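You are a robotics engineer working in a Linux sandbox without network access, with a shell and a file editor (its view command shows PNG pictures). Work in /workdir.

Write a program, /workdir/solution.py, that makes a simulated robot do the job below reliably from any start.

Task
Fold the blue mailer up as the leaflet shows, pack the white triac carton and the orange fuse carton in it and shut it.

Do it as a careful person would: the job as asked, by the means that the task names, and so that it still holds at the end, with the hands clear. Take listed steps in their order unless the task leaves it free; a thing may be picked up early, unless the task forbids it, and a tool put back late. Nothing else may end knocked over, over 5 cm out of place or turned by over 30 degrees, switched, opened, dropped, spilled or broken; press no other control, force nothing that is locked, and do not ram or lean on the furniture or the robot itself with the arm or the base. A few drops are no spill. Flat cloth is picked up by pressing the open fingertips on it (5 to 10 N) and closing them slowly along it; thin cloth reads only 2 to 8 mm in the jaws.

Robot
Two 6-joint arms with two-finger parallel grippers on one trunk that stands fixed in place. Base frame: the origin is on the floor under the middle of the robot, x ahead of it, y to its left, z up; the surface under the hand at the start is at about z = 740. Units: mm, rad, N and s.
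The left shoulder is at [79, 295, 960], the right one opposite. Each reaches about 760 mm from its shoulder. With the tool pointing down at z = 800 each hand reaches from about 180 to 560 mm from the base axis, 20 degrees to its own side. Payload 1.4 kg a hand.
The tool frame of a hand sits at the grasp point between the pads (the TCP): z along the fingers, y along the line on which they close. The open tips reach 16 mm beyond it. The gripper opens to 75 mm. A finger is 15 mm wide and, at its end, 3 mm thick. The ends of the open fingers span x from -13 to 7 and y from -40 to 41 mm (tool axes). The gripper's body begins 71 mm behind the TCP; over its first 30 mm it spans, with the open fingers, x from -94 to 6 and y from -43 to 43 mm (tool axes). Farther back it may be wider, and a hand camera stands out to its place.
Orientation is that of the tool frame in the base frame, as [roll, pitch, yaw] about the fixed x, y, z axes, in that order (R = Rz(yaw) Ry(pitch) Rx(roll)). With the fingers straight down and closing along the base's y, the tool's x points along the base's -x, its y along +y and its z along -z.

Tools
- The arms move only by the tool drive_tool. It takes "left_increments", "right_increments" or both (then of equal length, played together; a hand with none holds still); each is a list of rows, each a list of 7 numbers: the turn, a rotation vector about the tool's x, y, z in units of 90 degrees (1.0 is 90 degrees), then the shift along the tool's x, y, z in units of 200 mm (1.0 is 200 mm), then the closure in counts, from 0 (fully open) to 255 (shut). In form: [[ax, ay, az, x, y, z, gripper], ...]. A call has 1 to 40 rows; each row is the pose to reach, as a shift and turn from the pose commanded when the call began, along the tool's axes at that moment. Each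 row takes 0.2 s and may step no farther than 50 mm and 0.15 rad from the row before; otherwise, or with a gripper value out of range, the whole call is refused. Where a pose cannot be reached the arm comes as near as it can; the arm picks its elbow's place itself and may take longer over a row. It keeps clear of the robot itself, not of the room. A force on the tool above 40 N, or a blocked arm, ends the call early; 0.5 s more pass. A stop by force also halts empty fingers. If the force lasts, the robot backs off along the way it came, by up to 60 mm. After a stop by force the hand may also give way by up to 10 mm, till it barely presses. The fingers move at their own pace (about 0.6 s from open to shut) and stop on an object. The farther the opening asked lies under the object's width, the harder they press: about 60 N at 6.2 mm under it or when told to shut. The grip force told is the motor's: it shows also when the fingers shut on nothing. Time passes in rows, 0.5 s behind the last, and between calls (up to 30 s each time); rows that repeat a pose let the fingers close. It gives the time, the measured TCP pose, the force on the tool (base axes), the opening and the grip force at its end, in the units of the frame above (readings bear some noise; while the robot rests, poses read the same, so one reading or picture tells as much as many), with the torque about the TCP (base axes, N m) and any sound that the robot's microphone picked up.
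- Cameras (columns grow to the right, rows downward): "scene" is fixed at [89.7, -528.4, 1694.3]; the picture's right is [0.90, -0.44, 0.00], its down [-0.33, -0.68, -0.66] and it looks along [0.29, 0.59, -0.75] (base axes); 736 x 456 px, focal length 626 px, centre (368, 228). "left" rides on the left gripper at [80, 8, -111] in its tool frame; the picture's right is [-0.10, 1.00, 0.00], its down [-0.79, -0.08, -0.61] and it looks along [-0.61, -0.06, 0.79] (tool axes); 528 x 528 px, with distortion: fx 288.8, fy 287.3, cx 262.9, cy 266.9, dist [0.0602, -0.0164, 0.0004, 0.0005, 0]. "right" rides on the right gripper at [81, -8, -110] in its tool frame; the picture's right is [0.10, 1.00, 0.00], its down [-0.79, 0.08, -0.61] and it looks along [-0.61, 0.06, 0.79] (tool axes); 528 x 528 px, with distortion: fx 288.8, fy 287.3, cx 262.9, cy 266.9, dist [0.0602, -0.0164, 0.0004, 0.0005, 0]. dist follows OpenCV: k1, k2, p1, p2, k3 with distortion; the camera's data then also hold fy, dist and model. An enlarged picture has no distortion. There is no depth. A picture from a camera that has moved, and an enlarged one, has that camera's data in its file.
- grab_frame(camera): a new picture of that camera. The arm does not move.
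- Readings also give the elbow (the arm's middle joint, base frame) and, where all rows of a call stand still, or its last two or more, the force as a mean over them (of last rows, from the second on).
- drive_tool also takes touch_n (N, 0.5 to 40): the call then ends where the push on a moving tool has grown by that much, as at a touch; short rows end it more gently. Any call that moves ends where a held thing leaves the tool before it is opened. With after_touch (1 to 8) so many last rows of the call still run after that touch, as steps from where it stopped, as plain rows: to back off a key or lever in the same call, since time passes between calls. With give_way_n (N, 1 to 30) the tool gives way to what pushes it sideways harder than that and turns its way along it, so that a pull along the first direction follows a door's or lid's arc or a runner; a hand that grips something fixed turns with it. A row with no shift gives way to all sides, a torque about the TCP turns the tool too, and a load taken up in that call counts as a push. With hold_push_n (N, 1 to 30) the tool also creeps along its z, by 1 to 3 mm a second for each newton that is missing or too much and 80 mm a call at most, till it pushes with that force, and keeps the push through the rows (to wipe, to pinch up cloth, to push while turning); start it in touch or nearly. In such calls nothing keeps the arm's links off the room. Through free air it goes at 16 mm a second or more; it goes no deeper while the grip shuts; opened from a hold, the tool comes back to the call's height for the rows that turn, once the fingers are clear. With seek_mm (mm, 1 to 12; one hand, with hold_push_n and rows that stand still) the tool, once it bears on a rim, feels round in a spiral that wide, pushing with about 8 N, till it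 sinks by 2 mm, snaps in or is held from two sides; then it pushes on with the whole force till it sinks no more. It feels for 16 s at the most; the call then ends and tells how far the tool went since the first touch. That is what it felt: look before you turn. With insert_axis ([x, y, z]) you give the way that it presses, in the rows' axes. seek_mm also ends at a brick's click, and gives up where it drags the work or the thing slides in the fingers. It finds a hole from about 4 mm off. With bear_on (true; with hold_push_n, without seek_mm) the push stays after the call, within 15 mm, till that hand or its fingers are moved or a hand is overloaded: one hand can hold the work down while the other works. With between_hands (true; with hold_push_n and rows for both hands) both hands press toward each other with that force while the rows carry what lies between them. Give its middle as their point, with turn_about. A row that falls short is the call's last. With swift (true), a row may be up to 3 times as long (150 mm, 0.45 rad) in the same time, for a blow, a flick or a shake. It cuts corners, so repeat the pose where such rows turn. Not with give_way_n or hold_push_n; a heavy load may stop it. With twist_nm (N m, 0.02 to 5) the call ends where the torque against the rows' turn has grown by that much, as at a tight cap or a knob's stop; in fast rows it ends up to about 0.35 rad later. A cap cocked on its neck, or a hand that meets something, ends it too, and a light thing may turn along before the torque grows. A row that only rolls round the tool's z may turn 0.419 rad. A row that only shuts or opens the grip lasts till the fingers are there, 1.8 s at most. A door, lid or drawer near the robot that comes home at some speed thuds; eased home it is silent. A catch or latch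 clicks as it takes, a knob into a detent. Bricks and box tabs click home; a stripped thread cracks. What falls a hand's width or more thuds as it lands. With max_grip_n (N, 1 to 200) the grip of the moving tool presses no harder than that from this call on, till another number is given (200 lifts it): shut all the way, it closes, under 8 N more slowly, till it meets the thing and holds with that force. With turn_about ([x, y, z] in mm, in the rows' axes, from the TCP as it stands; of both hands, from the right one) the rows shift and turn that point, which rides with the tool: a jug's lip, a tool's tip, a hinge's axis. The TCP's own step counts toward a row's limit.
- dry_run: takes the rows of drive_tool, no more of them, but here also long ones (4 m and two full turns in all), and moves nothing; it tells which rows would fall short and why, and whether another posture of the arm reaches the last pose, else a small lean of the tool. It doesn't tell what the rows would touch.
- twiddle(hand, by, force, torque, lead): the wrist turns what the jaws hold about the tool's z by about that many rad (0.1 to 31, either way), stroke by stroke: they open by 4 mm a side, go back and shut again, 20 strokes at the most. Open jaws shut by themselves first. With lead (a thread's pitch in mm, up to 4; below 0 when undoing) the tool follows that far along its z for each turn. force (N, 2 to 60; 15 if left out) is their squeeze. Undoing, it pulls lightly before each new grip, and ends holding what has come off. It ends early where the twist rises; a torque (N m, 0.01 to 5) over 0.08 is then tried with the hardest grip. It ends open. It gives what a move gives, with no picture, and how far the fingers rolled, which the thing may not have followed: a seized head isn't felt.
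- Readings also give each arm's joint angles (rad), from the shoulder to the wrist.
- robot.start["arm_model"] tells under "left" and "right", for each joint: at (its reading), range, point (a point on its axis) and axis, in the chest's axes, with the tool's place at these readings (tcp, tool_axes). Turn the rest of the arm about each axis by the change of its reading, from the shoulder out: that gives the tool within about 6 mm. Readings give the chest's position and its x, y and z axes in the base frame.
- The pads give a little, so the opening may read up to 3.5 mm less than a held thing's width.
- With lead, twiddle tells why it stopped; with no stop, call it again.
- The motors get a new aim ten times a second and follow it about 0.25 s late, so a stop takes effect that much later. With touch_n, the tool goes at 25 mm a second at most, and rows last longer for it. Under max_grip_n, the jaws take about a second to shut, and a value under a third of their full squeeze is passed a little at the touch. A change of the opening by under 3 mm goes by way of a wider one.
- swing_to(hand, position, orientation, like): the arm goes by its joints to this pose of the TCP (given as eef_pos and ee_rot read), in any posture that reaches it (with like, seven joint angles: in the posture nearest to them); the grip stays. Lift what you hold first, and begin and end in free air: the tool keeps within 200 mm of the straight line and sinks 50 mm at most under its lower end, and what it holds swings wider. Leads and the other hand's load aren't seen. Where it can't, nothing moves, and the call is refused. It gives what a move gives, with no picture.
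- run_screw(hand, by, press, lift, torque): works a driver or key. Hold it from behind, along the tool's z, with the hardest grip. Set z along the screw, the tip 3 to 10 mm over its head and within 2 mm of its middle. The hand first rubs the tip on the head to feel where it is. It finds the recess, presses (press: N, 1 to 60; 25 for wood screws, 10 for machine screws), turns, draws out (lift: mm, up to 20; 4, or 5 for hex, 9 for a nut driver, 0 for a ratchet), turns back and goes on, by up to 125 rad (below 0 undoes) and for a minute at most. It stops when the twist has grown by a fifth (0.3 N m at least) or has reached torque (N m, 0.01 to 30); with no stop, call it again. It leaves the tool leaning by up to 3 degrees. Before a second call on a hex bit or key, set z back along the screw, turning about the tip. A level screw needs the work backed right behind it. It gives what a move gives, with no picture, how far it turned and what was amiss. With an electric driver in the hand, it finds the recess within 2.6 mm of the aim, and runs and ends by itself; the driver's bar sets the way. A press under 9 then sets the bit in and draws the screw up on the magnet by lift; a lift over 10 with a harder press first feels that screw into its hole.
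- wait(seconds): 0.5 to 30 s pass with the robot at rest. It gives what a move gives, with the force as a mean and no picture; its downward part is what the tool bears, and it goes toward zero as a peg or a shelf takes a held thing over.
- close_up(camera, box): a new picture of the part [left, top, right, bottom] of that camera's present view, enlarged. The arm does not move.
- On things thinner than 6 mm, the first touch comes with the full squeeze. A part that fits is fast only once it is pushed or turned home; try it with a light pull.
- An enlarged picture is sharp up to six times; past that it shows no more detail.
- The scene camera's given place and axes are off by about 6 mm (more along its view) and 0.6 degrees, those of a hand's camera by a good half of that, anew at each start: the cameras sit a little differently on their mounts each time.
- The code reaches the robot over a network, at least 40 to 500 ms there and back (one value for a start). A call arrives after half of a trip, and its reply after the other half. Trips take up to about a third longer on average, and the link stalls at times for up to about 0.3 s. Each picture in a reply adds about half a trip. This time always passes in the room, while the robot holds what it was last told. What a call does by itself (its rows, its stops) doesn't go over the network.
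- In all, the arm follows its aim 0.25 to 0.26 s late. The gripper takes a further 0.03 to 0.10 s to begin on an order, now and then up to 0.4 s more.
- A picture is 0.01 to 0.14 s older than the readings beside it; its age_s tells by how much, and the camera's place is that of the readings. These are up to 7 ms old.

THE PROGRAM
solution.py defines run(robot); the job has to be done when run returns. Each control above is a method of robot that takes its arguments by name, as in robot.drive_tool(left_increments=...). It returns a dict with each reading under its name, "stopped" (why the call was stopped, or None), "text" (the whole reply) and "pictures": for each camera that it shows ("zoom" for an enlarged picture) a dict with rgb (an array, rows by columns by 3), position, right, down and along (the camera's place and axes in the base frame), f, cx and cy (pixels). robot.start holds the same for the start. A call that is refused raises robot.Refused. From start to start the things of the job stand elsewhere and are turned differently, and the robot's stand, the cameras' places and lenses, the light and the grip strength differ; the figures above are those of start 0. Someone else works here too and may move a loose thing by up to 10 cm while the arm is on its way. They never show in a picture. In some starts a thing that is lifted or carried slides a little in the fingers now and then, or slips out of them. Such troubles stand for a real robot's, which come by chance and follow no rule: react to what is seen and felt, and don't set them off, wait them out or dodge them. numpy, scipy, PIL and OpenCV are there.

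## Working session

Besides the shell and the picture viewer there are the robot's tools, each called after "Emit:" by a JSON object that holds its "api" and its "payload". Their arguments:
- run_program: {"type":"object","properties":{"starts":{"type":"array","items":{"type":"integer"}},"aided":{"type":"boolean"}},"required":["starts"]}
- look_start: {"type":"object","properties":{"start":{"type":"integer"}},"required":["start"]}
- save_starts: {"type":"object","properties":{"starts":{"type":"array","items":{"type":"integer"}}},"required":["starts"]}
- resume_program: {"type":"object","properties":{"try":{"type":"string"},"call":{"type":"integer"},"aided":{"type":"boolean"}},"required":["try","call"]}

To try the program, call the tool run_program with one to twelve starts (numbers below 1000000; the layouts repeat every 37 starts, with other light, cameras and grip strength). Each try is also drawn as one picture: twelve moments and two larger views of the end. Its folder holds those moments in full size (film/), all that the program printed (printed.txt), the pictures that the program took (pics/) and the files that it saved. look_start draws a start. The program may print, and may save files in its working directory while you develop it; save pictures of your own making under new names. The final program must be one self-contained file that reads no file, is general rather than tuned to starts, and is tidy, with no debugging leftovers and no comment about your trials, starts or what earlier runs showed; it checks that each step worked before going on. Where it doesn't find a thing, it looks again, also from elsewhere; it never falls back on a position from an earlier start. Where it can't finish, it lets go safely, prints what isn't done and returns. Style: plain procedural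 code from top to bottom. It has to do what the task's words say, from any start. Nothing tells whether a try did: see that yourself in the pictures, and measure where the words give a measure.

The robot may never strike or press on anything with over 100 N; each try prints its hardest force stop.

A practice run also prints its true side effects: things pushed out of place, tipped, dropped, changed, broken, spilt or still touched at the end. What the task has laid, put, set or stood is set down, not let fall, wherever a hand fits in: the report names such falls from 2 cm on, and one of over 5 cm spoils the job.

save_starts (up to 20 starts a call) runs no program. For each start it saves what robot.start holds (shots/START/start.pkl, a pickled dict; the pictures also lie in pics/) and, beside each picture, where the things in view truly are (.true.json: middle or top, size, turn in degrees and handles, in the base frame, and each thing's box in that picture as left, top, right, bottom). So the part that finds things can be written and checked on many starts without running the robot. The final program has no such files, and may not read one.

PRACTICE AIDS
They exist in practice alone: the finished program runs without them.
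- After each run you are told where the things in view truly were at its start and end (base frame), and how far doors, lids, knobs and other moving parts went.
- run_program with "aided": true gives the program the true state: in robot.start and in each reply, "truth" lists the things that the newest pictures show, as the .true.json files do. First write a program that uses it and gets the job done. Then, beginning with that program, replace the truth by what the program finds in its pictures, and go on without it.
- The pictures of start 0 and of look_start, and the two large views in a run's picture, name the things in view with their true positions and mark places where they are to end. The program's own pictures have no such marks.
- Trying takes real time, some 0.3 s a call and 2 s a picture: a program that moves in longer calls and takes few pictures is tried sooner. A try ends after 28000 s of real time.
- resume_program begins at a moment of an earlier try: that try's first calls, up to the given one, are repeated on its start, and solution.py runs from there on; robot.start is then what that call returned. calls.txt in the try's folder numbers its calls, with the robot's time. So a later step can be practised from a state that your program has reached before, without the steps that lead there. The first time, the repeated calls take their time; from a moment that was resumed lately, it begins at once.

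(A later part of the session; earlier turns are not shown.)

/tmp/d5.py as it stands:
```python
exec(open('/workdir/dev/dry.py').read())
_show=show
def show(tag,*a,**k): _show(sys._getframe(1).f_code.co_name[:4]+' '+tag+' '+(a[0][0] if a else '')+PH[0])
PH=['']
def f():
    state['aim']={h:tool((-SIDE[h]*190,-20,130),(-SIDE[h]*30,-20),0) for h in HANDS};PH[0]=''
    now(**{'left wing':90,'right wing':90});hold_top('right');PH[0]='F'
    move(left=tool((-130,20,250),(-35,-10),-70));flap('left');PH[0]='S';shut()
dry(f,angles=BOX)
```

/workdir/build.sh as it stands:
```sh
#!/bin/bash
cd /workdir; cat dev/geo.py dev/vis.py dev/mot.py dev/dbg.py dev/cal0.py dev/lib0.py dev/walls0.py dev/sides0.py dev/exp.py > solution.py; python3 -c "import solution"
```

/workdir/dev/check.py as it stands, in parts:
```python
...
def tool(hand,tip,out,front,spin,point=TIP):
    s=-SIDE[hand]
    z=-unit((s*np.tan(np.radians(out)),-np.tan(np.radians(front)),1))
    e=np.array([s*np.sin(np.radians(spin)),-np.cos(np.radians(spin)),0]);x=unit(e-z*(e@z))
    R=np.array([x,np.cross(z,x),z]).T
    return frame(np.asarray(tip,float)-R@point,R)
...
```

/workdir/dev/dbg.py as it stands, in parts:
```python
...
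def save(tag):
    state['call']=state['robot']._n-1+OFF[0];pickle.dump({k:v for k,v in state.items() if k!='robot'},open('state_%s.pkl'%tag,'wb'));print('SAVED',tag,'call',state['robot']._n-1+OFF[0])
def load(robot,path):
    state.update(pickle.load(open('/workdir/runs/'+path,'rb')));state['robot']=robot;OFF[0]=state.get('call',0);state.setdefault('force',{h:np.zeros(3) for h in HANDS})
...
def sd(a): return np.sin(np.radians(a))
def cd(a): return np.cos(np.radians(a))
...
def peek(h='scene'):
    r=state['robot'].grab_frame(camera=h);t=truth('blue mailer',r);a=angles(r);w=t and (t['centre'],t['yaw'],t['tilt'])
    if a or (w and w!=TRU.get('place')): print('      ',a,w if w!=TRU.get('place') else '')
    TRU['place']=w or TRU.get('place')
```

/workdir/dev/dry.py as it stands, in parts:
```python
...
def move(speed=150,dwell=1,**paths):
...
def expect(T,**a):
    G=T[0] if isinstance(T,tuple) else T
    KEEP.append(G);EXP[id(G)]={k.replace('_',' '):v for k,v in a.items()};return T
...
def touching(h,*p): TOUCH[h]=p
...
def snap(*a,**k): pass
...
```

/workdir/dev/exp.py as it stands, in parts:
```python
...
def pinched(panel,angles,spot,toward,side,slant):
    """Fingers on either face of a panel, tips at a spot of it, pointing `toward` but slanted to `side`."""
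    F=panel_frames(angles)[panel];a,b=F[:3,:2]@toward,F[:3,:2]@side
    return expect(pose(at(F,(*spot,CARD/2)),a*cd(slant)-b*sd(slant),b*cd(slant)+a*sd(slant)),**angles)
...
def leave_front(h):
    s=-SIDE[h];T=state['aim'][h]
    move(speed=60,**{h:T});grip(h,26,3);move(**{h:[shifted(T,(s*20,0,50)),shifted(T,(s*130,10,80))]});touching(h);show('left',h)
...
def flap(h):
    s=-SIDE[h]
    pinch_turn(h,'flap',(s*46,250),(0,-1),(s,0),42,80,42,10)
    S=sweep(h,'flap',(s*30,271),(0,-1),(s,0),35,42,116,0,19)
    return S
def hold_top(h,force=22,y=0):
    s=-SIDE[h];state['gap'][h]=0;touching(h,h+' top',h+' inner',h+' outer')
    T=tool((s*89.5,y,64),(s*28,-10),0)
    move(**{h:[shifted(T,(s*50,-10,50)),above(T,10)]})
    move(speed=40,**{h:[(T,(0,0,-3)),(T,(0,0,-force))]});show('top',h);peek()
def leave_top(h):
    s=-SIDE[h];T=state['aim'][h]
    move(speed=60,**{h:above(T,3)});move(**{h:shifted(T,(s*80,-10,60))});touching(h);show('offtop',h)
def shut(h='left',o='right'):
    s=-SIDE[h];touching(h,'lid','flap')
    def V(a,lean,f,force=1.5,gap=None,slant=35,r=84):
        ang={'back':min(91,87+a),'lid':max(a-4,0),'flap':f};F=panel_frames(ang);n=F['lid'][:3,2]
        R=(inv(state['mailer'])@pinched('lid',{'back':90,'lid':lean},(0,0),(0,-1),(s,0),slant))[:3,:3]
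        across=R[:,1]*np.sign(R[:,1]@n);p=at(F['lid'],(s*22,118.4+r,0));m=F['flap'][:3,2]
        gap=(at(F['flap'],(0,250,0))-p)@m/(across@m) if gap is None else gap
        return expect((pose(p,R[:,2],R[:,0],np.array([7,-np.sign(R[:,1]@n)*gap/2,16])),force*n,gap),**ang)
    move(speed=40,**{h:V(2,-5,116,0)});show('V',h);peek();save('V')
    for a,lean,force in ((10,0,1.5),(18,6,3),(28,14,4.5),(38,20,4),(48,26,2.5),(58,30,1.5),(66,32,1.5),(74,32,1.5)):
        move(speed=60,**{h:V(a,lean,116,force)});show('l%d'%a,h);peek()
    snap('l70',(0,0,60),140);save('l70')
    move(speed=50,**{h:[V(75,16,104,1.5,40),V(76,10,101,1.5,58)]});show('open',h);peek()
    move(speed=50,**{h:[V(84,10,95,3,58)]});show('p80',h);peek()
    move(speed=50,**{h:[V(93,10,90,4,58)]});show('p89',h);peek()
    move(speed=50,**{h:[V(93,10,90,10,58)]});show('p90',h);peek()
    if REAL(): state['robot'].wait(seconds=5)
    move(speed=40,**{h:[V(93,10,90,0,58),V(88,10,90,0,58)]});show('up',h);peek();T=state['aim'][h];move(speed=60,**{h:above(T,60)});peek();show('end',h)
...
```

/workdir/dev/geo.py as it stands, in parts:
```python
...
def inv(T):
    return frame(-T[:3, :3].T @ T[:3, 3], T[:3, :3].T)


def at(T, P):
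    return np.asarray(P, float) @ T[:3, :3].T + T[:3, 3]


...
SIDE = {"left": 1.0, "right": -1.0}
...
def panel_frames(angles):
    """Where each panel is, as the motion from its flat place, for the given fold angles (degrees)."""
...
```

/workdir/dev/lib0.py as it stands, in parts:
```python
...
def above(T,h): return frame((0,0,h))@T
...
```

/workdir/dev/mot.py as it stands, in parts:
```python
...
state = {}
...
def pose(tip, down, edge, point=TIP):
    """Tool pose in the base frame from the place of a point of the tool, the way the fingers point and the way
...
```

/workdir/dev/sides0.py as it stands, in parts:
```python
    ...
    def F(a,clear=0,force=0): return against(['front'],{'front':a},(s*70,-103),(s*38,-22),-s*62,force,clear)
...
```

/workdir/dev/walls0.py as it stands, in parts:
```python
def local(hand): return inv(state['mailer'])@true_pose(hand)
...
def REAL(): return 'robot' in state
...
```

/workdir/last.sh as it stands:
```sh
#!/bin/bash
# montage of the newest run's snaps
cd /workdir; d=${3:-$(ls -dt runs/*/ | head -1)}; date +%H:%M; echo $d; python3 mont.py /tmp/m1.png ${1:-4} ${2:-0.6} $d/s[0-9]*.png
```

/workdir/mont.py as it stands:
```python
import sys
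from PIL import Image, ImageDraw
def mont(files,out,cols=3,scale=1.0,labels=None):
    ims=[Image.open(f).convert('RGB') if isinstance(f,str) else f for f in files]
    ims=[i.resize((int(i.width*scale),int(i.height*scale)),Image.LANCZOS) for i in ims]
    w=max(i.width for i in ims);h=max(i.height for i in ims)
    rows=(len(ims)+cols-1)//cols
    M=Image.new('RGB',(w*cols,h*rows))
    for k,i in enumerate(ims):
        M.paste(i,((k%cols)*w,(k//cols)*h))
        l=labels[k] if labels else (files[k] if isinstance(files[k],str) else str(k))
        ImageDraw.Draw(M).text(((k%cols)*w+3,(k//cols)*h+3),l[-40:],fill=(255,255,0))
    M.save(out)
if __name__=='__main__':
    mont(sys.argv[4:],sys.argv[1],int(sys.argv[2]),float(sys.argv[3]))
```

```bash
cd /workdir; sed -i 's/T=tool((s\*89.5,y,64),(s\*28,-10),0)/T=tool((s*89.5,y,64),(s*36,-10),0)/' dev/exp.py; ./build.sh; python3 /tmp/d5.py | head -3
```

```text
hold top r   r:finger-Rfrontear 14  r:finger-Rbackear 16  r:finger-Rwing 16  r:rails-Rwing 20
pinc pre lF  l:q3 0  r:finger-Rfrontear 14  r:finger-Rbackear 15  r:finger-Rwing 19
pinc w27 lF  r:finger-Rfrontear 14  r:finger-Rbackear 15  r:finger-Rwing 16  l:finger-lid 17
```

Emit:
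{"api": "resume_program", "payload": {"try": "038_start15", "call": 282, "aided": true}}

```text
start 15: the program ran to its end; ended at 556 s after 62 calls; force stops 0; side effects: none; picture: runs/041_start15/film.png
truly, at the start (base frame, mm): blue mailer middle [395.0, 89.0, 741.0], turned -86.0 degrees; white triac carton middle [431.0, -225.0, 749.0], turned -122.0 degrees; blue mailer inside top [399.0, 89.0, 743.0], turned -86.0 degrees; orange fuse carton middle [676.0, -140.0, 749.0], turned 146.0 degrees; blue mailer front wall middle [309.0, 82.0, 741.0], turned to -0.0 degrees (shut 90.0, open 0.0); scrap tray middle [385.0, -505.0, 751.0], turned -90.0 degrees; blue mailer left front ear middle [302.0, 197.0, 741.0], turned to -0.0 degrees (shut 90.0, open 0.0); blue mailer right front ear middle [318.0, -32.0, 741.0], turned to -0.0 degrees (shut 90.0, open 0.0); blue mailer left outer wall middle [387.0, 212.0, 741.0], turned to -0.0 degrees (shut 90.0, open 0.0); blue mailer right outer wall middle [404.0, -35.0, 741.0], turned to -0.0 degrees (shut 90.0, open 0.0); blue mailer left wall top middle [384.0, 246.0, 741.0], turned to 0.0 degrees (shut 90.0, open 0.0); blue mailer back wall middle [482.0, 95.0, 741.0], turned to -0.0 degrees (shut 90.0, open 0.0); cartridge fuse middle [419.0, -680.0, 751.0], turned -90.0 degrees; blue mailer right wall top middle [407.0, -69.0, 741.0], turned to 0.0 degrees (shut 90.0, open 0.0); blue mailer left back ear middle [473.0, 209.0, 741.0], turned to 0.0 degrees (shut 90.0, open 0.0); fuse rest middle [440.0, -680.0, 745.0], turned -90.0 degrees
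truly, at the end (base frame, mm): blue mailer middle [403.0, 84.0, 741.0], turned -83.0 degrees; white triac carton middle [431.0, -225.0, 749.0], turned -122.0 degrees; orange fuse carton middle [676.0, -140.0, 749.0], turned 146.0 degrees; blue mailer tuck flap middle [344.0, 77.0, 859.0], turned to 51.8 degrees (shut 90.0, open 0.0); blue mailer lid middle [414.0, 85.0, 835.0], turned to 53.1 degrees (shut 90.0, open 0.0); blue mailer left lid wing middle [391.0, 164.0, 817.0], turned to 93.6 degrees (shut 90.0, open 0.0); blue mailer front wall middle [346.0, 77.0, 772.0], turned to 88.1 degrees (shut 90.0, open 0.0); blue mailer right lid wing middle [410.0, 3.0, 817.0], turned to 91.3 degrees (shut 90.0, open 0.0); blue mailer right wall top middle [414.0, -6.0, 803.0], turned to 82.9 degrees (shut 90.0, open 0.0); blue mailer left wall top middle [393.0, 174.0, 803.0], turned to 82.1 degrees (shut 90.0, open 0.0); blue mailer left front ear middle [361.0, 170.0, 771.0], turned to 89.5 degrees (shut 90.0, open 0.0); blue mailer right outer wall middle [414.0, -9.0, 772.0], turned to 89.6 degrees (shut 90.0, open 0.0); blue mailer left inner wall middle [393.0, 170.0, 773.0], turned to 97.1 degrees (shut 90.0, open 0.0); blue mailer right inner wall middle [413.0, -2.0, 773.0], turned to 96.3 degrees (shut 90.0, open 0.0); blue mailer right front ear middle [381.0, -9.0, 771.0], turned to 89.6 degrees (shut 90.0, open 0.0); blue mailer left outer wall middle [393.0, 177.0, 772.0], turned to 89.6 degrees (shut 90.0, open 0.0)
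truly, parts that move: blue mailer front wall turns from 90 (shut) to 0 (open) degrees: -0 at the start, -0 to 88.1 on the way, 88.1 at the end; blue mailer left front ear turns from 90 (shut) to 0 (open) degrees: -0 at the start, -0 to 89.5 on the way, 89.5 at the end; blue mailer right front ear turns from 90 (shut) to 0 (open) degrees: -0 at the start, -0 to 90 on the way, 89.6 at the end; blue mailer left outer wall turns from 90 (shut) to 0 (open) degrees: -0 at the start, -0 to 89.6 on the way, 89.6 at the end; blue mailer right outer wall turns from 90 (shut) to 0 (open) degrees: -0 at the start, -0 to 90.4 on the way, 89.6 at the end; blue mailer left wall top turns from 90 (shut) to 0 (open) degrees: 0 at the start, 0 to 82.1 on the way, 82.1 at the end; blue mailer back wall turns from 90 (shut) to 0 (open) degrees: -0 at the start, -0 to 91.3 on the way, 91.3 at the end; blue mailer right wall top turns from 90 (shut) to 0 (open) degrees: 0 at the start, 0 to 82.9 on the way, 82.9 at the end
2.2 lid=14 flap=21
        ([403.0, 83.0, 741.0], -83.0, 0)
peak #295  l tip [-46.7  40.6 177.6] off [-0.7 -0.8 -0.2] F [0.3 0.9 0. ] gap 2.2 lid=2 flap=78
        ([403.0, 83.0, 742.0], -83.0, 0)
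off #299  l tip [-75.   15.4 213.6] off [1.1 2.6 1.9] F [-1.7 -2.8  1.4] gap 30.0 flap=39
        ([403.0, 83.0, 741.0], -83.0, 0)
behind #301  l tip [-31.   66.4 222.1] off [-1.  -0.1  6.3] F [ 0.3 -0.3 -1. ] gap 23.0 
s60 #303  l tip [-31.3  10.7 192.6] off [-1.3 -0.   0.3] F [ 0.6 -0.1 -2.8] gap 44.8 back=91 lid=14 flap=56
s90 #305  l tip [-31.2  22.2 173.2] off [-1.2 -4.7  0.9] F [ 0.4  1.1 -3.3] gap 52.9 lid=9 flap=86
s135 #307  l tip [-31.2  43.1 157.1] off [-1.2 -7.2  0.5] F [ 0.2  1.6 -2.1] gap 49.0 lid=-0 flap=116
V #309  l tip [-21.5  30.1 155.2] off [-4.  -5.3  2.6] F [ 1.3  0.9 -2.1] gap 51.2 lid=4 flap=110
SAVED V call 310
l10 #311  l tip [-18.8  14.8 152.1] off [-1.4 -8.5  2.1] F [ 0.7 -0.  -2.3] gap 47.3 lid=10 flap=107
l18 #313  l tip [-19.1   2.1 146.3] off [ -1.6 -10.6   0.6] F [ 1.  -0.9 -2.8] gap 44.5 lid=19 flap=106
l28 #315  l tip [-19.7 -21.3 130.5] off [ -2.2 -21.3  -7.5] F [ 0.8 -0.4 -3.7] gap 42.0 lid=38 flap=95
l38 #317  l tip [-19.9 -32.2 118. ] off [ -2.4 -21.3 -11.4] F [ 0.  -0.  -2.6] gap 39.5 lid=49 flap=91
l48 #319  l tip [-20.2 -37.6 108.5] off [ -2.7 -17.1 -10.2] F [ 0.8  2.  -3.5] gap 33.9 lid=57
l58 #321  l tip [-20.1 -41.4  98.6] off [ -2.6 -13.   -8.7] F [ 0.9  2.4 -2.9] gap 33.3 lid=63
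l66 #323  l tip [-19.7 -46.9  85.2] off [ -2.2 -13.5 -12.2] F [-0.9  0.8  0.6] gap 28.8 lid=73 flap=83
l74 #325  l tip [-19.5 -49.6  77.3] off [ -2.  -12.5 -10. ] F [-0.1  1.6 -1.1] gap 28.3 lid=79 flap=74
        ([404.0, 83.0, 741.0], -83.0, 0)
  snap l70 Linner=97 ([404.0, 83.0, 741.0], -83.0, 0)
SAVED l70 call 327
open #328  l tip [-19.4 -49.6  86.9] off [-1.9  4.  -0.5] F [-0.1 -1.5 -0.5] gap 58.5 lid=71 flap=61
p80 #330  l tip [-19.2 -53.5  74.8] off [-1.7  3.  -1.2] F [-0.3 -1.3 -2.1] gap 58.5 lid=80
p89 #332  l tip [-19.  -54.3  66.2] off [-1.5  3.4  3.3] F [ 2.   0.7 -7.1] gap 58.5 lid=85 flap=43
p90 #334  l tip [-20.4 -55.   63.8] off [-2.9  2.7  0.9] F [ 0.4 -0.7 -9.8] gap 58.5 flap=33
up #337  l tip [-19.1 -52.8  71.2] off [-1.6  4.5  1. ] F [ 0.8 -0.4 -0.5] gap 58.5 lid=82 flap=47
       lid=53 flap=52 
end #340  l tip [-19.1 -54.7 129.4] off [-1.6  2.5 -0.8] F [-0.4 -1.2  1.7] gap 58.5 
offtop #342  r tip [171.4 -11.7 119.9] off [ 1.9 -1.7 -4.1] F [-0.7  0.4 -0.4] gap 0.0 
  snap shut LfrontE=90 ([403.0, 84.0, 741.0], -83.0, 0)
```

```bash
cd /workdir; python3 - <<'E'
s=open('dev/exp.py').read()
i=s.index("def shut(")
s=s[:i]+'''def vee(h):
    """Lid angle, reach along the lid and flap angle that the two fingertips allow."""
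    T=local(h);gap=state['reply'][h+'_finger_gap']
    q,p=sorted((at(T,(4,k*gap/2,16))[1:] for k in (-1,1)),key=lambda v:v[0])
    hinge=np.array([55.5,63.3]);r=np.linalg.norm(p-hinge)
    lid=np.degrees(np.arctan2(hinge[0]-p[0],p[1]-hinge[1])+np.arcsin(1.45/r))
    d=q-hinge-110*np.array([-sd(lid),cd(lid)]);s=np.linalg.norm(d)
    return lid,r,np.degrees(np.arctan2(-d[0],d[1])+np.arcsin(1.45/s))%360-lid,s
def shut(h='left',o='right',F=118):
    s=-SIDE[h];touching(h,'lid','flap')
    def V(a,lean,f,force=1.5,gap=None,r=74,slant=35):
        ang={'back':min(91,87+a),'lid':max(a-4,0),'flap':f};F=panel_frames(ang);n=F['lid'][:3,2]
        R=(inv(state['mailer'])@pinched('lid',{'back':90,'lid':lean},(0,0),(0,-1),(s,0),slant))[:3,:3]
        across=R[:,1]*np.sign(R[:,1]@n);p=at(F['lid'],(s*22,118.4+r,0));m=F['flap'][:3,2]
        gap=min((at(F['flap'],(0,250,0))-p)@m/(across@m),(at(F['flap'],(0,282,0))-p)@across) if gap is None else gap
        return expect((pose(p,R[:,2],R[:,0],np.array([4,-np.sign(R[:,1]@n)*gap/2,16])),force*n,gap),**ang)
    def tell(tag):
        show(tag,h)
        if REAL(): print('      lid %.0f r %.0f flap %.0f s %.0f'%vee(h))
        peek()
    move(speed=40,**{h:V(2,-5,114,0,r=80)});tell('V');save('V')
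    for a,lean,force,r in ((15,-3,1.5,76),(28,2,2,72),(42,12,1.2,70)):
        move(speed=60,**{h:V(a,lean,110,force,r=r)});tell('l%d'%a)
    save('l42');extra=0
    for a,lean in ((53,22),(60,28),(65,32),(70,35)):
        for _ in range(3):
            gap=V(a,lean,F)[2]+extra
            move(speed=50,**{h:V(a,lean,F,1,gap,r=71)});tell('l%d'%a)
            if not REAL(): break
            lid,r,flap,reach=vee(h);extra+=np.radians(flap-F)*reach*0.8
            if abs(flap-F)<5: break
        if REAL() and lid>67: break
    snap('l70',(0,0,60),140);save('l70')
    move(speed=50,**{h:[V(73,10,104,1.5,48),V(74,8,101,1.5,66)]});tell('open')
    move(speed=50,**{h:[V(84,8,95,3,66)]});tell('p80')
    move(speed=50,**{h:[V(93,8,90,4,66)]});tell('p89')
    move(speed=50,**{h:[V(93,8,90,10,66)]});tell('p90')
    if REAL(): state['robot'].wait(seconds=5)
    move(speed=40,**{h:[V(93,8,90,0,66),V(88,8,90,0,66)]});tell('up');T=state['aim'][h];move(speed=60,**{h:above(T,60)});peek();show('end',h)
def run(robot):
    load(robot,'041_start15/state_V.pkl');shut();leave_top('right');robot.wait(seconds=20);snap('shut',(0,0,60),140)
'''
open('dev/exp.py','w').write(s)
E
./build.sh; python3 /tmp/d5.py | tail -14
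```

```text
tell l15 lS  r:finger-Rwing 13  r:finger-Rfrontear 14  r:finger-Rbackear 16  r:rails-Rwing 20
tell l28 lS  r:finger-Rwing 9  r:finger-Rfrontear 14  r:finger-Rbackear 16  r:rails-Rwing 19
tell l42 lS  r:finger-Rwing 5  r:finger-Rfrontear 14  r:finger-Rbackear 16  r:rails-lid 18
tell l53 lS  r:finger-Rwing 5  r:finger-Rfrontear 14  r:finger-Rbackear 16  r:finger-lid 20
tell l60 lS  r:finger-Rwing 5  r:finger-Rfrontear 14  r:finger-Rbackear 16  r:finger-lid 17
tell l65 lS  r:finger-Rwing 5  r:finger-Rfrontear 14  r:finger-lid 15  r:finger-Rbackear 16
tell l70 lS  r:finger-Rwing 5  r:finger-lid 13  r:finger-Rfrontear 14  l:finger-front 15
tell open lS r:finger-Rwing 5  r:finger-lid 11  r:finger-Rfrontear 14  r:finger-Rbackear 16
tell p80 lS  r:finger-Rwing 5  r:finger-lid 7  r:finger-Rfrontear 14  r:finger-Rbackear 16
tell p89 lS  r:finger-Rwing 5  r:finger-lid 5  r:finger-Rfrontear 14  r:finger-Rbackear 16
tell p90 lS  r:finger-Rwing 5  r:finger-lid 5  r:finger-Rfrontear 14  r:finger-Rbackear 16
tell up lS   r:finger-Rwing 5  r:finger-lid 5  r:finger-Rfrontear 14  r:finger-Rbackear 16
shut end lS  r:finger-Rwing 5  r:finger-lid 6  r:finger-Rfrontear 14  r:finger-Rbackear 16
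dry end S    
```

Emit:
{"api": "resume_program", "payload": {"try": "041_start15", "call": 310, "aided": true}}

```text
start 15: the program ran to its end; ended at 560 s after 38 calls; force stops 0; side effects: order box lid is still touched; picture: runs/042_start15/film.png
truly, at the start (base frame, mm): blue mailer middle [395.0, 89.0, 741.0], turned -86.0 degrees; white triac carton middle [431.0, -225.0, 749.0], turned -122.0 degrees; blue mailer inside top [399.0, 89.0, 743.0], turned -86.0 degrees; orange fuse carton middle [676.0, -140.0, 749.0], turned 146.0 degrees; blue mailer front wall middle [309.0, 82.0, 741.0], turned to -0.0 degrees (shut 90.0, open 0.0); scrap tray middle [385.0, -505.0, 751.0], turned -90.0 degrees; blue mailer left front ear middle [302.0, 197.0, 741.0], turned to -0.0 degrees (shut 90.0, open 0.0); blue mailer right front ear middle [318.0, -32.0, 741.0], turned to -0.0 degrees (shut 90.0, open 0.0); blue mailer left outer wall middle [387.0, 212.0, 741.0], turned to -0.0 degrees (shut 90.0, open 0.0); blue mailer right outer wall middle [404.0, -35.0, 741.0], turned to -0.0 degrees (shut 90.0, open 0.0); blue mailer left wall top middle [384.0, 246.0, 741.0], turned to 0.0 degrees (shut 90.0, open 0.0); blue mailer back wall middle [482.0, 95.0, 741.0], turned to -0.0 degrees (shut 90.0, open 0.0); cartridge fuse middle [419.0, -680.0, 751.0], turned -90.0 degrees; blue mailer right wall top middle [407.0, -69.0, 741.0], turned to 0.0 degrees (shut 90.0, open 0.0); blue mailer left back ear middle [473.0, 209.0, 741.0], turned to 0.0 degrees (shut 90.0, open 0.0); fuse rest middle [440.0, -680.0, 745.0], turned -90.0 degrees
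truly, at the end (base frame, mm): blue mailer middle [365.0, 73.0, 741.0], turned -71.0 degrees; white triac carton middle [431.0, -225.0, 749.0], turned -122.0 degrees; blue mailer inside top [369.0, 74.0, 743.0], turned -71.0 degrees; orange fuse carton middle [676.0, -140.0, 749.0], turned 146.0 degrees; blue mailer tuck flap middle [356.0, 70.0, 911.0], turned to 55.4 degrees (shut 90.0, open 0.0); blue mailer left lid wing middle [353.0, 154.0, 847.0], turned to 93.5 degrees (shut 90.0, open 0.0); blue mailer lid middle [399.0, 84.0, 854.0], turned to 19.5 degrees (shut 90.0, open 0.0); blue mailer left wall top middle [336.0, 158.0, 803.0], turned to 82.2 degrees (shut 90.0, open 0.0); blue mailer right lid wing middle [405.0, 0.0, 847.0], turned to 91.3 degrees (shut 90.0, open 0.0); blue mailer right wall top middle [394.0, -13.0, 802.0], turned to 94.2 degrees (shut 90.0, open 0.0); blue mailer left inner wall middle [338.0, 155.0, 773.0], turned to 97.0 degrees (shut 90.0, open 0.0); blue mailer left outer wall middle [335.0, 162.0, 772.0], turned to 89.6 degrees (shut 90.0, open 0.0); blue mailer back wall middle [418.0, 91.0, 772.0], turned to 91.3 degrees (shut 90.0, open 0.0); blue mailer front wall middle [310.0, 54.0, 772.0], turned to 87.5 degrees (shut 90.0, open 0.0); blue mailer right outer wall middle [395.0, -16.0, 772.0], turned to 89.6 degrees (shut 90.0, open 0.0); blue mailer right front ear middle [363.0, -23.0, 772.0], turned to 89.5 degrees (shut 90.0, open 0.0)
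truly, parts that move: blue mailer front wall turns from 90 (shut) to 0 (open) degrees: -0 at the start, -0 to 87.6 on the way, 87.5 at the end; blue mailer left front ear turns from 90 (shut) to 0 (open) degrees: -0 at the start, -0 to 89.5 on the way, 89.5 at the end; blue mailer right front ear turns from 90 (shut) to 0 (open) degrees: -0 at the start, -0 to 90 on the way, 89.5 at the end; blue mailer left outer wall turns from 90 (shut) to 0 (open) degrees: -0 at the start, -0 to 89.6 on the way, 89.6 at the end; blue mailer right outer wall turns from 90 (shut) to 0 (open) degrees: -0 at the start, -0 to 90.4 on the way, 89.6 at the end; blue mailer left wall top turns from 90 (shut) to 0 (open) degrees: 0 at the start, 0 to 82.2 on the way, 82.2 at the end; blue mailer back wall turns from 90 (shut) to 0 (open) degrees: -0 at the start, -0 to 91.3 on the way, 91.3 at the end; blue mailer right wall top turns from 90 (shut) to 0 (open) degrees: 0 at the start, 0 to 94.9 on the way, 94.2 at the end
d 15 r 75 flap 118 s 59
        ([400.0, 83.0, 741.0], -81.0, 0)
   NOTE stopped in row 3 (left hand): the held thing left the tool; the commanded pose is now the measured one ['stopped in row 3 (left hand): the held thing left the tool; the commanded pose is now the measured one']
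l42 #318  l tip [-20.   -7.9 121. ] off [-0.1  6.3  6.5] F [ 2.2  0.5 -5.6] gap 53.8 lid=12 Rinner=86 Rtop=94 flap=62
      lid 32 r 72 flap 114 s 53
        ([384.0, 80.0, 741.0], -79.0, 0)
SAVED l42 call 319
l53 #320  l tip [-20.2  -6.1 119.7] off [-0.3 11.4 16. ] F [ 5.2  2.9 -9.1] gap 45.1 lid=18 flap=64
      lid 33 r 76 flap 124 s 51
        ([383.0, 80.0, 741.0], -79.0, 0)
l53 #322  l tip [-18.6 -11.1 115.8] off [ 1.4  8.3 12.9] F [ 3.6  2.4 -7.7] gap 47.3 lid=20 flap=65
      lid 37 r 75 flap 120 s 51
l60 #324  l tip [-17.9 -13.8 111.4] off [ 2.1 10.4 17.7] F [  5.9   5.5 -11.4] gap 47.6 lid=25 flap=68
      lid 40 r 76 flap 121 s 52
l65 #326  l tip [-17.  -18.1 100.4] off [ 3.   9.5 13.9] F [ 3.9  3.5 -7.5] gap 50.7 lid=31 flap=76
      lid 47 r 72 flap 121 s 55
l70 #328  l tip [-16.4 -20.7  97.2] off [ 3.5  9.6 17.7] F [  6.2   7.  -10.7] gap 50.7 lid=34
      lid 50 r 73 flap 120 s 55
  snap l70 Linner=97 ([383.0, 80.0, 741.0], -79.0, 0)
SAVED l70 call 330
open #331  l tip [-16.5 -21.7 100. ] off [ 3.4 25.2 14.4] F [ 1.  -3.2 -3.4] gap 66.4 lid=24
      lid 47 r 62 flap 103 s 55
        ([383.0, 79.0, 741.0], -79.0, 0)
p80 #333  l tip [-15.9 -21.6  98.9] off [ 4.  28.7 25.7] F [  6.6   1.4 -14.9] gap 66.4 flap=77
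      lid 48 r 61 flap 104 s 55
p89 #335  l tip [-15.8 -17.4  95. ] off [ 4.2 34.  33.4] F [  8.3   2.6 -18.6] gap 66.6 back=85 lid=33
      lid 47 r 57 flap 110 s 59
p90 #337  l tip [-17.4 -18.9  90.8] off [ 2.5 32.5 29.2] F [  7.5   2.2 -22. ] gap 66.6 
      lid 52 r 55 flap 109 s 55
up #340  l tip [-14.9 -16.1  96.8] off [ 5.  35.  28.7] F [ 5.6 -0.3 -9.7] gap 66.4 Rinner=85
      lid 45 r 57 flap 112 s 60
        ([384.0, 79.0, 741.0], -79.0, 0)
   NOTE stopped in row 5 (left hand): the held thing left the tool; the commanded pose is now the measured one ['stopped in row 5 (left hand): the held thing left the tool; the commanded pose is now the measured one']
       back=91 lid=27 flap=55 ([379.0, 79.0, 742.0], -77.0, 0)
end #344  l tip [-21.9 -41.4 126.3] off [-2.   9.7 -1.7] F [-1.2 -2.8  3.2] gap 65.8 
offtop #346  r tip [174.4 -15.6 116.4] off [ 4.9 -5.6 -7.6] F [ 0.7 -0.   5.8] gap 0.0 LfrontE=90 lid=20
  snap shut  ([365.0, 73.0, 741.0], -71.0, 0)
```

```bash
cd /workdir; head -40 runs/042_start15/printed.txt
```

```text
V #311  l tip [-19.3  27.9 152.5] off [ 0.7 -7.   5.5] F [ 0.6  1.3 -2.8] gap 51.2 back=91 front=88 Lwing=94 Louter=90 Ltop=82 lid=3 RbackE=90 RfrontE=90 Rinner=96 Rwing=91 Router=90 Rtop=83 flap=111
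      lid 3 r 85 flap 111 s 52
        ([403.0, 83.0, 741.0], -83.0, 0)
SAVED V call 312
l15 #313  l tip [-19.6  21.2 145.9] off [0.3 7.5 5. ] F [ 0.1 -2.8 -0.1] gap 56.3 lid=2 flap=101
      lid 5 r 81 flap 114 s 59
       flap=102 ([403.0, 83.0, 742.0], -83.0, 0)
l28 #315  l tip [-21.3  10.4 135. ] off [-1.3 11.7  5.4] F [ 0.5 -3.9 -0.2] gap 55.4 lid=8 flap=72
      lid 15 r 75 flap 118 s 59
        ([400.0, 83.0, 741.0], -81.0, 0)
   NOTE stopped in row 3 (left hand): the held thing left the tool; the commanded pose is now the measured one ['stopped in row 3 (left hand): the held thing left the tool; the commanded pose is now the measured one']
l42 #318  l tip [-20.   -7.9 121. ] off [-0.1  6.3  6.5] F [ 2.2  0.5 -5.6] gap 53.8 lid=12 Rinner=86 Rtop=94 flap=62
      lid 32 r 72 flap 114 s 53
        ([384.0, 80.0, 741.0], -79.0, 0)
SAVED l42 call 319
l53 #320  l tip [-20.2  -6.1 119.7] off [-0.3 11.4 16. ] F [ 5.2  2.9 -9.1] gap 45.1 lid=18 flap=64
      lid 33 r 76 flap 124 s 51
        ([383.0, 80.0, 741.0], -79.0, 0)
l53 #322  l tip [-18.6 -11.1 115.8] off [ 1.4  8.3 12.9] F [ 3.6  2.4 -7.7] gap 47.3 lid=20 flap=65
      lid 37 r 75 flap 120 s 51
l60 #324  l tip [-17.9 -13.8 111.4] off [ 2.1 10.4 17.7] F [  5.9   5.5 -11.4] gap 47.6 lid=25 flap=68
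      lid 40 r 76 flap 121 s 52
l65 #326  l tip [-17.  -18.1 100.4] off [ 3.   9.5 13.9] F [ 3.9  3.5 -7.5] gap 50.7 lid=31 flap=76
      lid 47 r 72 flap 121 s 55
l70 #328  l tip [-16.4 -20.7  97.2] off [ 3.5  9.6 17.7] F [  6.2   7.  -10.7] gap 50.7 lid=34
      lid 50 r 73 flap 120 s 55
  snap l70 Linner=97 ([383.0, 80.0, 741.0], -79.0, 0)
SAVED l70 call 330
open #331  l tip [-16.5 -21.7 100. ] off [ 3.4 25.2 14.4] F [ 1.  -3.2 -3.4] gap 66.4 lid=24
      lid 47 r 62 flap 103 s 55
        ([383.0, 79.0, 741.0], -79.0, 0)
p80 #333  l tip [-15.9 -21.6  98.9] off [ 4.  28.7 25.7] F [  6.6   1.4 -14.9] gap 66.4 flap=77
      lid 48 r 61 flap 104 s 55
p89 #335  l tip [-15.8 -17.4  95. ] off [ 4.2 34.  33.4] F [  8.3   2.6 -18.6] gap 66.6 back=85 lid=33
      lid 47 r 57 flap 110 s 59
p90 #337  l tip [-17.4 -18.9  90.8] off [ 2.5 32.5 29.2] F [  7.5   2.2 -22. ] gap 66.6 
      lid 52 r 55 flap 109 s 55
up #340  l tip [-14.9 -16.1  96.8] off [ 5.  35.  28.7] F [ 5.6 -0.3 -9.7] gap 66.4 Rinner=85
      lid 45 r 57 flap 112 s 60
        ([384.0, 79.0, 741.0], -79.0, 0)
```

```bash
cd /workdir; python3 - <<'E'
s=open('dev/exp.py').read()
i=s.index("def shut(")
s=s[:i]+'''def shut(h='left',o='right',F=118):
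    s=-SIDE[h];touching(h,'lid','flap')
    def V(a,lean,f,force=1.5,extra=0,r=None,gap=None,slant=35,reach=37):
        ang={'back':min(91,87+a),'lid':max(a-4,0),'flap':f};F=panel_frames(ang);n=F['lid'][:3,2]
        R=(inv(state['mailer'])@pinched('lid',{'back':90,'lid':lean},(0,0),(0,-1),(s,0),slant))[:3,:3]
        across=R[:,1]*np.sign(R[:,1]@n)
        if r is None:
            q=at(F['flap'],(s*26,228.4+reach,0));gap=at(inv(F['lid']),q)[2]/(across@n);p=q-gap*across;gap+=extra
        else: p=at(F['lid'],(s*26,118.4+r,0))
        return expect((pose(p,R[:,2],R[:,0],np.array([4,-np.sign(R[:,1]@n)*gap/2,16])),force*n,gap),**ang)
    def tell(tag):
        show(tag,h)
        if REAL(): print('      lid %.0f r %.0f flap %.0f s %.0f'%vee(h))
        peek()
    extra=0;save('V')
    for a,lean,force in ((4,-5,0),(14,3,1.5),(24,12,2.5),(34,21,2.5),(44,30,1.5),(54,38,1.2),(61,43,1.2),(66,47,1.2),(71,50,1.2)):
        for _ in range(3):
            move(speed=50,**{h:V(a,lean,F,force,extra)});tell('l%d'%a)
            if not REAL(): break
            lid,r,flap,reach=vee(h);extra+=np.radians(flap-F)*reach*0.5
            if abs(flap-F)<6: break
        if REAL() and lid>67: break
    if not REAL(): r=82
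    snap('l70',(0,0,60),140);save('l70')
    move(speed=50,**{h:[V(73,25,104,1.5,0,r,36),V(74,10,101,1.5,0,r,44),V(75,8,101,1.5,0,r,60)]});tell('open')
    move(speed=50,**{h:[V(84,8,95,3,0,r,60)]});tell('p80')
    move(speed=50,**{h:[V(93,8,90,4,0,r,60)]});tell('p89')
    move(speed=50,**{h:[V(93,8,90,10,0,r,60)]});tell('p90')
    if REAL(): state['robot'].wait(seconds=5)
    move(speed=40,**{h:[V(93,8,90,0,0,r,60),V(88,8,90,0,0,r,60)]});tell('up');T=state['aim'][h];move(speed=60,**{h:above(T,60)});peek();show('end',h)
def run(robot):
    load(robot,'038_start15/state_wings.pkl');leave_front('right');hold_top('right',16);move(left=tool((-130,20,250),(-35,-10),-70));flap('left');shut();leave_top('right');robot.wait(seconds=20);snap('shut',(0,0,60),140)
'''
s=s.replace("(s*30,271),(0,-1),(s,0),35,42,116,0,19)","(s*26,265),(0,-1),(s,0),35,42,116,0,19)")
open('dev/exp.py','w').write(s)
E
./build.sh; sed -i 's/dry(f,angles=BOX)/dry(f,angles=BOX,n=6)/' /tmp/d5.py; python3 /tmp/d5.py | tail -22 | sed 's/r:[^ ]* [0-9-]*  *//g'
```

```text
pinc peak lF l:q3 4  l:q2 15  l:finger-lid 16  r:finger-Rwing 17
pinc off lF  l:finger-lid 17  l:q2 18  r:rails-Rwing 20
swee behind lF l:q3 21  r:rails-lid 25
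swee s60 lF  l:finger-lid 21  r:rails-lid 22
swee s90 lF  l:finger-lid 9  r:rails-lid 22
swee s135 lF l:finger-lid 9  r:rails-lid 23
tell l4 lS   r:rails-flap 26
tell l14 lS  r:rails-flap 25
tell l24 lS  r:rails-flap 24
tell l34 lS  r:rails-flap 23
tell l44 lS  r:finger-lid 23
tell l54 lS  l:q2 22  r:rails-lid 29
tell l61 lS  l:q2 10  l:finger-front 26
tell l66 lS  l:q2 3  l:finger-front 17
tell l71 lS  l:q2 -3  l:finger-front 9  r:finger-Rbackear 16
tell open lS l:finger-front 13  l:q2 34
tell p80 lS  l:finger-front 24  r:finger-back 40
tell p89 lS  l:finger-front 25  r:finger-back 40
tell p90 lS  l:finger-front 25  r:finger-back 40
tell up lS   l:finger-front 24  r:finger-back 40
shut end lS  l:finger-front 27  r:finger-back 40
dry end S    
```

Emit:
{"api": "resume_program", "payload": {"try": "038_start15", "call": 282, "aided": true}}

```text
start 15: the program ran to its end; ended at 564 s after 72 calls; force stops 0; side effects: none; picture: runs/043_start15/film.png
truly, at the start (base frame, mm): blue mailer middle [395.0, 89.0, 741.0], turned -86.0 degrees; white triac carton middle [431.0, -225.0, 749.0], turned -122.0 degrees; blue mailer inside top [399.0, 89.0, 743.0], turned -86.0 degrees; orange fuse carton middle [676.0, -140.0, 749.0], turned 146.0 degrees; blue mailer front wall middle [309.0, 82.0, 741.0], turned to -0.0 degrees (shut 90.0, open 0.0); scrap tray middle [385.0, -505.0, 751.0], turned -90.0 degrees; blue mailer left front ear middle [302.0, 197.0, 741.0], turned to -0.0 degrees (shut 90.0, open 0.0); blue mailer right front ear middle [318.0, -32.0, 741.0], turned to -0.0 degrees (shut 90.0, open 0.0); blue mailer left outer wall middle [387.0, 212.0, 741.0], turned to -0.0 degrees (shut 90.0, open 0.0); blue mailer right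 outer wall middle [404.0, -35.0, 741.0], turned to -0.0 degrees (shut 90.0, open 0.0); blue mailer left wall top middle [384.0, 246.0, 741.0], turned to 0.0 degrees (shut 90.0, open 0.0); blue mailer back wall middle [482.0, 95.0, 741.0], turned to -0.0 degrees (shut 90.0, open 0.0); cartridge fuse middle [419.0, -680.0, 751.0], turned -90.0 degrees; blue mailer right wall top middle [407.0, -69.0, 741.0], turned to 0.0 degrees (shut 90.0, open 0.0); blue mailer left back ear middle [473.0, 209.0, 741.0], turned to 0.0 degrees (shut 90.0, open 0.0); fuse rest middle [440.0, -680.0, 745.0], turned -90.0 degrees
truly, at the end (base frame, mm): blue mailer middle [403.0, 78.0, 742.0], turned -84.0 degrees; white triac carton middle [431.0, -225.0, 749.0], turned -122.0 degrees; orange fuse carton middle [676.0, -140.0, 749.0], turned 146.0 degrees; blue mailer lid middle [403.0, 78.0, 800.0], turned to 91.0 degrees (shut 90.0, open 0.0); blue mailer left wall top middle [393.0, 168.0, 803.0], turned to 82.1 degrees (shut 90.0, open 0.0); blue mailer right wall top middle [412.0, -12.0, 802.0], turned to 94.9 degrees (shut 90.0, open 0.0); blue mailer front wall middle [345.0, 72.0, 772.0], turned to 87.5 degrees (shut 90.0, open 0.0); blue mailer tuck flap middle [349.0, 72.0, 771.0], turned to 88.5 degrees (shut 90.0, open 0.0); blue mailer left front ear middle [361.0, 164.0, 772.0], turned to 89.5 degrees (shut 90.0, open 0.0); blue mailer left lid wing middle [395.0, 158.0, 778.0], turned to 93.5 degrees (shut 90.0, open 0.0); blue mailer right outer wall middle [412.0, -15.0, 772.0], turned to 89.6 degrees (shut 90.0, open 0.0); blue mailer left inner wall middle [394.0, 164.0, 773.0], turned to 97.1 degrees (shut 90.0, open 0.0); blue mailer right lid wing middle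 [412.0, -3.0, 778.0], turned to 91.3 degrees (shut 90.0, open 0.0); blue mailer right inner wall middle [412.0, -8.0, 772.0], turned to 85.4 degrees (shut 90.0, open 0.0); blue mailer left outer wall middle [393.0, 171.0, 772.0], turned to 89.6 degrees (shut 90.0, open 0.0); blue mailer right front ear middle [379.0, -15.0, 772.0], turned to 89.5 degrees (shut 90.0, open 0.0)
truly, parts that move: blue mailer front wall turns from 90 (shut) to 0 (open) degrees: -0 at the start, -0 to 87.6 on the way, 87.5 at the end; blue mailer left front ear turns from 90 (shut) to 0 (open) degrees: -0 at the start, -0 to 89.5 on the way, 89.5 at the end; blue mailer right front ear turns from 90 (shut) to 0 (open) degrees: -0 at the start, -0 to 90 on the way, 89.5 at the end; blue mailer left outer wall turns from 90 (shut) to 0 (open) degrees: -0 at the start, -0 to 89.6 on the way, 89.6 at the end; blue mailer right outer wall turns from 90 (shut) to 0 (open) degrees: -0 at the start, -0 to 90.4 on the way, 89.6 at the end; blue mailer left wall top turns from 90 (shut) to 0 (open) degrees: 0 at the start, 0 to 82.1 on the way, 82.1 at the end; blue mailer back wall turns from 90 (shut) to 0 (open) degrees: -0 at the start, -0 to 91.3 on the way, 91.3 at the end; blue mailer right wall top turns from 90 (shut) to 0 (open) degrees: 0 at the start, 0 to 94.9 on the way, 94.9 at the end
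0
      lid 23 r 96 flap 112 s 26
l24 #319  l tip [-23.2   6.3 150.7] off [ 0.8 -7.   5.4] F [ 1.6  0.1 -4.4] gap 23.8 flap=119
      lid 24 r 96 flap 116 s 23
l34 #321  l tip [-23.2  -7.9 139.5] off [ 0.7 -8.   3. ] F [ 1.8  1.4 -5.9] gap 23.2 lid=32 flap=122
      lid 34 r 94 flap 119 s 23
   NOTE stopped in row 1 (left hand): the held thing left the tool; the commanded pose is now the measured one ['stopped in row 1 (left hand): the held thing left the tool; the commanded pose is now the measured one']
   NOTE stopped in row 3 (left hand): the held thing left the tool; the commanded pose is now the measured one ['stopped in row 3 (left hand): the held thing left the tool; the commanded pose is now the measured one']
l44 #325  l tip [-18.1 -13.5 133.2] off [ 5.8 -2.   7.8] F [ 2.8  4.4 -7.6] gap 23.2 lid=36 Rinner=86 Rtop=95 flap=126
      lid 39 r 94 flap 122 s 24
        ([403.0, 81.0, 741.0], -83.0, 0)
l54 #327  l tip [-19.3 -23.6 112.8] off [ 4.6 -2.6  0.7] F [-1.3 -0.2 -0. ] gap 23.2 lid=51 flap=131
      lid 52 r 88 flap 130 s 26
l54 #329  l tip [-18.2 -25.4 111.7] off [ 5.7 -3.3  0.5] F [-1.   0.2 -0.5] gap 27.7 flap=125
      lid 52 r 89 flap 122 s 29
l61 #331  l tip [-18.8 -31.5  99.2] off [ 5.1 -4.5 -1.4] F [-3.  -2.   2.6] gap 31.9 lid=58 flap=120
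      lid 59 r 87 flap 117 s 32
       flap=123 
l66 #333  l tip [-19.  -34.4  91. ] off [ 4.9 -4.8 -2.2] F [-1.7 -0.6  0.5] gap 29.1 lid=64
      lid 66 r 87 flap 120 s 29
l71 #335  l tip [-19.5 -36.3  83.5] off [ 4.4 -5.  -1.7] F [-1.7 -0.3  0.5] gap 27.7 lid=70
      lid 71 r 87 flap 121 s 27
  snap l70 LfrontE=90 Linner=97 ([403.0, 81.0, 741.0], -83.0, 0)
SAVED l70 call 337
open #338  l tip [-21.3 -51.8  90.9] off [2.7 4.8 2.1] F [-0.3 -0.9 -1.4] gap 60.5 lid=68 flap=102
      lid 69 r 83 flap 50 s 38
p80 #340  l tip [-23.2 -58.2  74.6] off [ 0.7  1.7 -1. ] F [ 0.1 -0.2 -3.5] gap 60.5 lid=81 flap=97
      lid 81 r 85 flap 28 s 36
p89 #342  l tip [-25.3 -61.3  59.6] off [-1.4 -0.1 -2.5] F [ 0.   0.1 -3.8] gap 60.5 lid=91 flap=88
      lid 92 r 87 flap 10 s 37
p90 #344  l tip [-26.3 -61.7  58.5] off [-2.3 -0.4 -3.5] F [-0.5 -0.5 -8.1] gap 60.2 
      lid 92 r 87 flap 9 s 37
up #347  l tip [-27.1 -63.7  64.4] off [-3.2 -2.9 -5.2] F [0.2 0.4 0.6] gap 60.2 
      lid 89 r 89 flap 12 s 39
end #350  l tip [-25.5 -61.1 126.7] off [-1.6 -0.4 -2.9] F [ 0.5  0.5 -0.6] gap 60.2 
offtop #352  r tip [172.1 -11.1 119.6] off [ 2.6 -1.1 -4.4] F [0.1 0.1 2.9] gap 0.0 
  snap shut  ([403.0, 78.0, 742.0], -84.0, 0)
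```

```bash
cd /workdir; sed -n 10,40p runs/043_start15/printed.txt
```

```text
behind #301  l tip [-28.6  67.7 214.2] off [-2.6 -0.3  3.4] F [ 0.6 -0.  -1.1] gap 19.9 
s60 #303  l tip [-27.1  14.1 190.8] off [-1.1  0.1  1.1] F [ 0.6 -0.1 -2.9] gap 39.2 back=91 lid=14 flap=55
s90 #305  l tip [-27.1  25.7 175.2] off [-1.1 -4.1  2.6] F [ 0.7  1.3 -3.9] gap 46.5 lid=9 flap=84
s135 #307  l tip [-27.2  46.  162.6] off [-1.2 -7.2  3.6] F [ 0.5  1.8 -4. ] gap 44.0 lid=-1 flap=111
SAVED V call 308
l4 #309  l tip [-25.6  30.6 161.8] off [-1.6 -7.4  5.3] F [ 0.8  1.1 -2.4] gap 35.0 lid=4 flap=107
      lid 5 r 95 flap 105 s 34
l4 #311  l tip [-25.7  32.1 162.1] off [-1.7 -7.8  5.7] F [ 1.1  1.3 -2.8] gap 31.6 flap=109
      lid 6 r 96 flap 107 s 30
l4 #313  l tip [-24.8  34.8 163.1] off [-0.8 -6.5  6.8] F [ 1.2  1.3 -2.8] gap 28.6 flap=110
      lid 5 r 97 flap 109 s 28
l14 #315  l tip [-24.3  20.8 158. ] off [-0.4 -5.9  6.3] F [ 1.6  0.5 -4.3] gap 26.3 lid=12 flap=114
      lid 14 r 96 flap 112 s 26
l24 #317  l tip [-24.5   6.4 151.8] off [-0.5 -6.2  6.6] F [ 2.7  1.  -6.7] gap 26.3 lid=20
      lid 23 r 96 flap 112 s 26
l24 #319  l tip [-23.2   6.3 150.7] off [ 0.8 -7.   5.4] F [ 1.6  0.1 -4.4] gap 23.8 flap=119
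      lid 24 r 96 flap 116 s 23
l34 #321  l tip [-23.2  -7.9 139.5] off [ 0.7 -8.   3. ] F [ 1.8  1.4 -5.9] gap 23.2 lid=32 flap=122
      lid 34 r 94 flap 119 s 23
   NOTE stopped in row 1 (left hand): the held thing left the tool; the commanded pose is now the measured one ['stopped in row 1 (left hand): the held thing left the tool; the commanded pose is now the measured one']
   NOTE stopped in row 3 (left hand): the held thing left the tool; the commanded pose is now the measured one ['stopped in row 3 (left hand): the held thing left the tool; the commanded pose is now the measured one']
l44 #325  l tip [-18.1 -13.5 133.2] off [ 5.8 -2.   7.8] F [ 2.8  4.4 -7.6] gap 23.2 lid=36 Rinner=86 Rtop=95 flap=126
      lid 39 r 94 flap 122 s 24
        ([403.0, 81.0, 741.0], -83.0, 0)
l54 #327  l tip [-19.3 -23.6 112.8] off [ 4.6 -2.6  0.7] F [-1.3 -0.2 -0. ] gap 23.2 lid=51 flap=131
      lid 52 r 88 flap 130 s 26
l54 #329  l tip [-18.2 -25.4 111.7] off [ 5.7 -3.3  0.5] F [-1.   0.2 -0.5] gap 27.7 flap=125
      lid 52 r 89 flap 122 s 29
l61 #331  l tip [-18.8 -31.5  99.2] off [ 5.1 -4.5 -1.4] F [-3.  -2.   2.6] gap 31.9 lid=58 flap=120
      lid 59 r 87 flap 117 s 32
       flap=123 
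```

```bash
cd /workdir; sed -n 1,4p runs/043_start15/printed.txt; grep -n "^top" runs/041_start15/printed.txt; ./last.sh 2 1
```

```text
left #285  r tip [160.3 -49.3 108.6] off [ 2.3 -1.2 -1.3] F [-2.3  1.6 -2.9] gap 26.0 back=88 front=88 Lwing=94 Louter=90 Ltop=82 lid=-2 RbackE=90 RfrontE=90 Rinner=97 Rwing=91 Router=90 Rtop=83
top #287  r tip [90.2 -3.7 60.6] off [ 0.7 -3.7 -3.4] F [  0.2   0.3 -15.4] gap 0.0 
        ([404.0, 83.0, 741.0], -83.0, 0)
pre #291  l tip [-46.4  62.9 194.8] off [-0.4 -0.4  0. ] F [-0.1 -0.2 -0.2] gap 39.8 
2:top #287  r tip [91.4 -6.7 57.4] off [ 1.9 -6.7 -6.6] F [  0.5   0.  -20.9] gap 0.0 
21:08
runs/043_start15/
```

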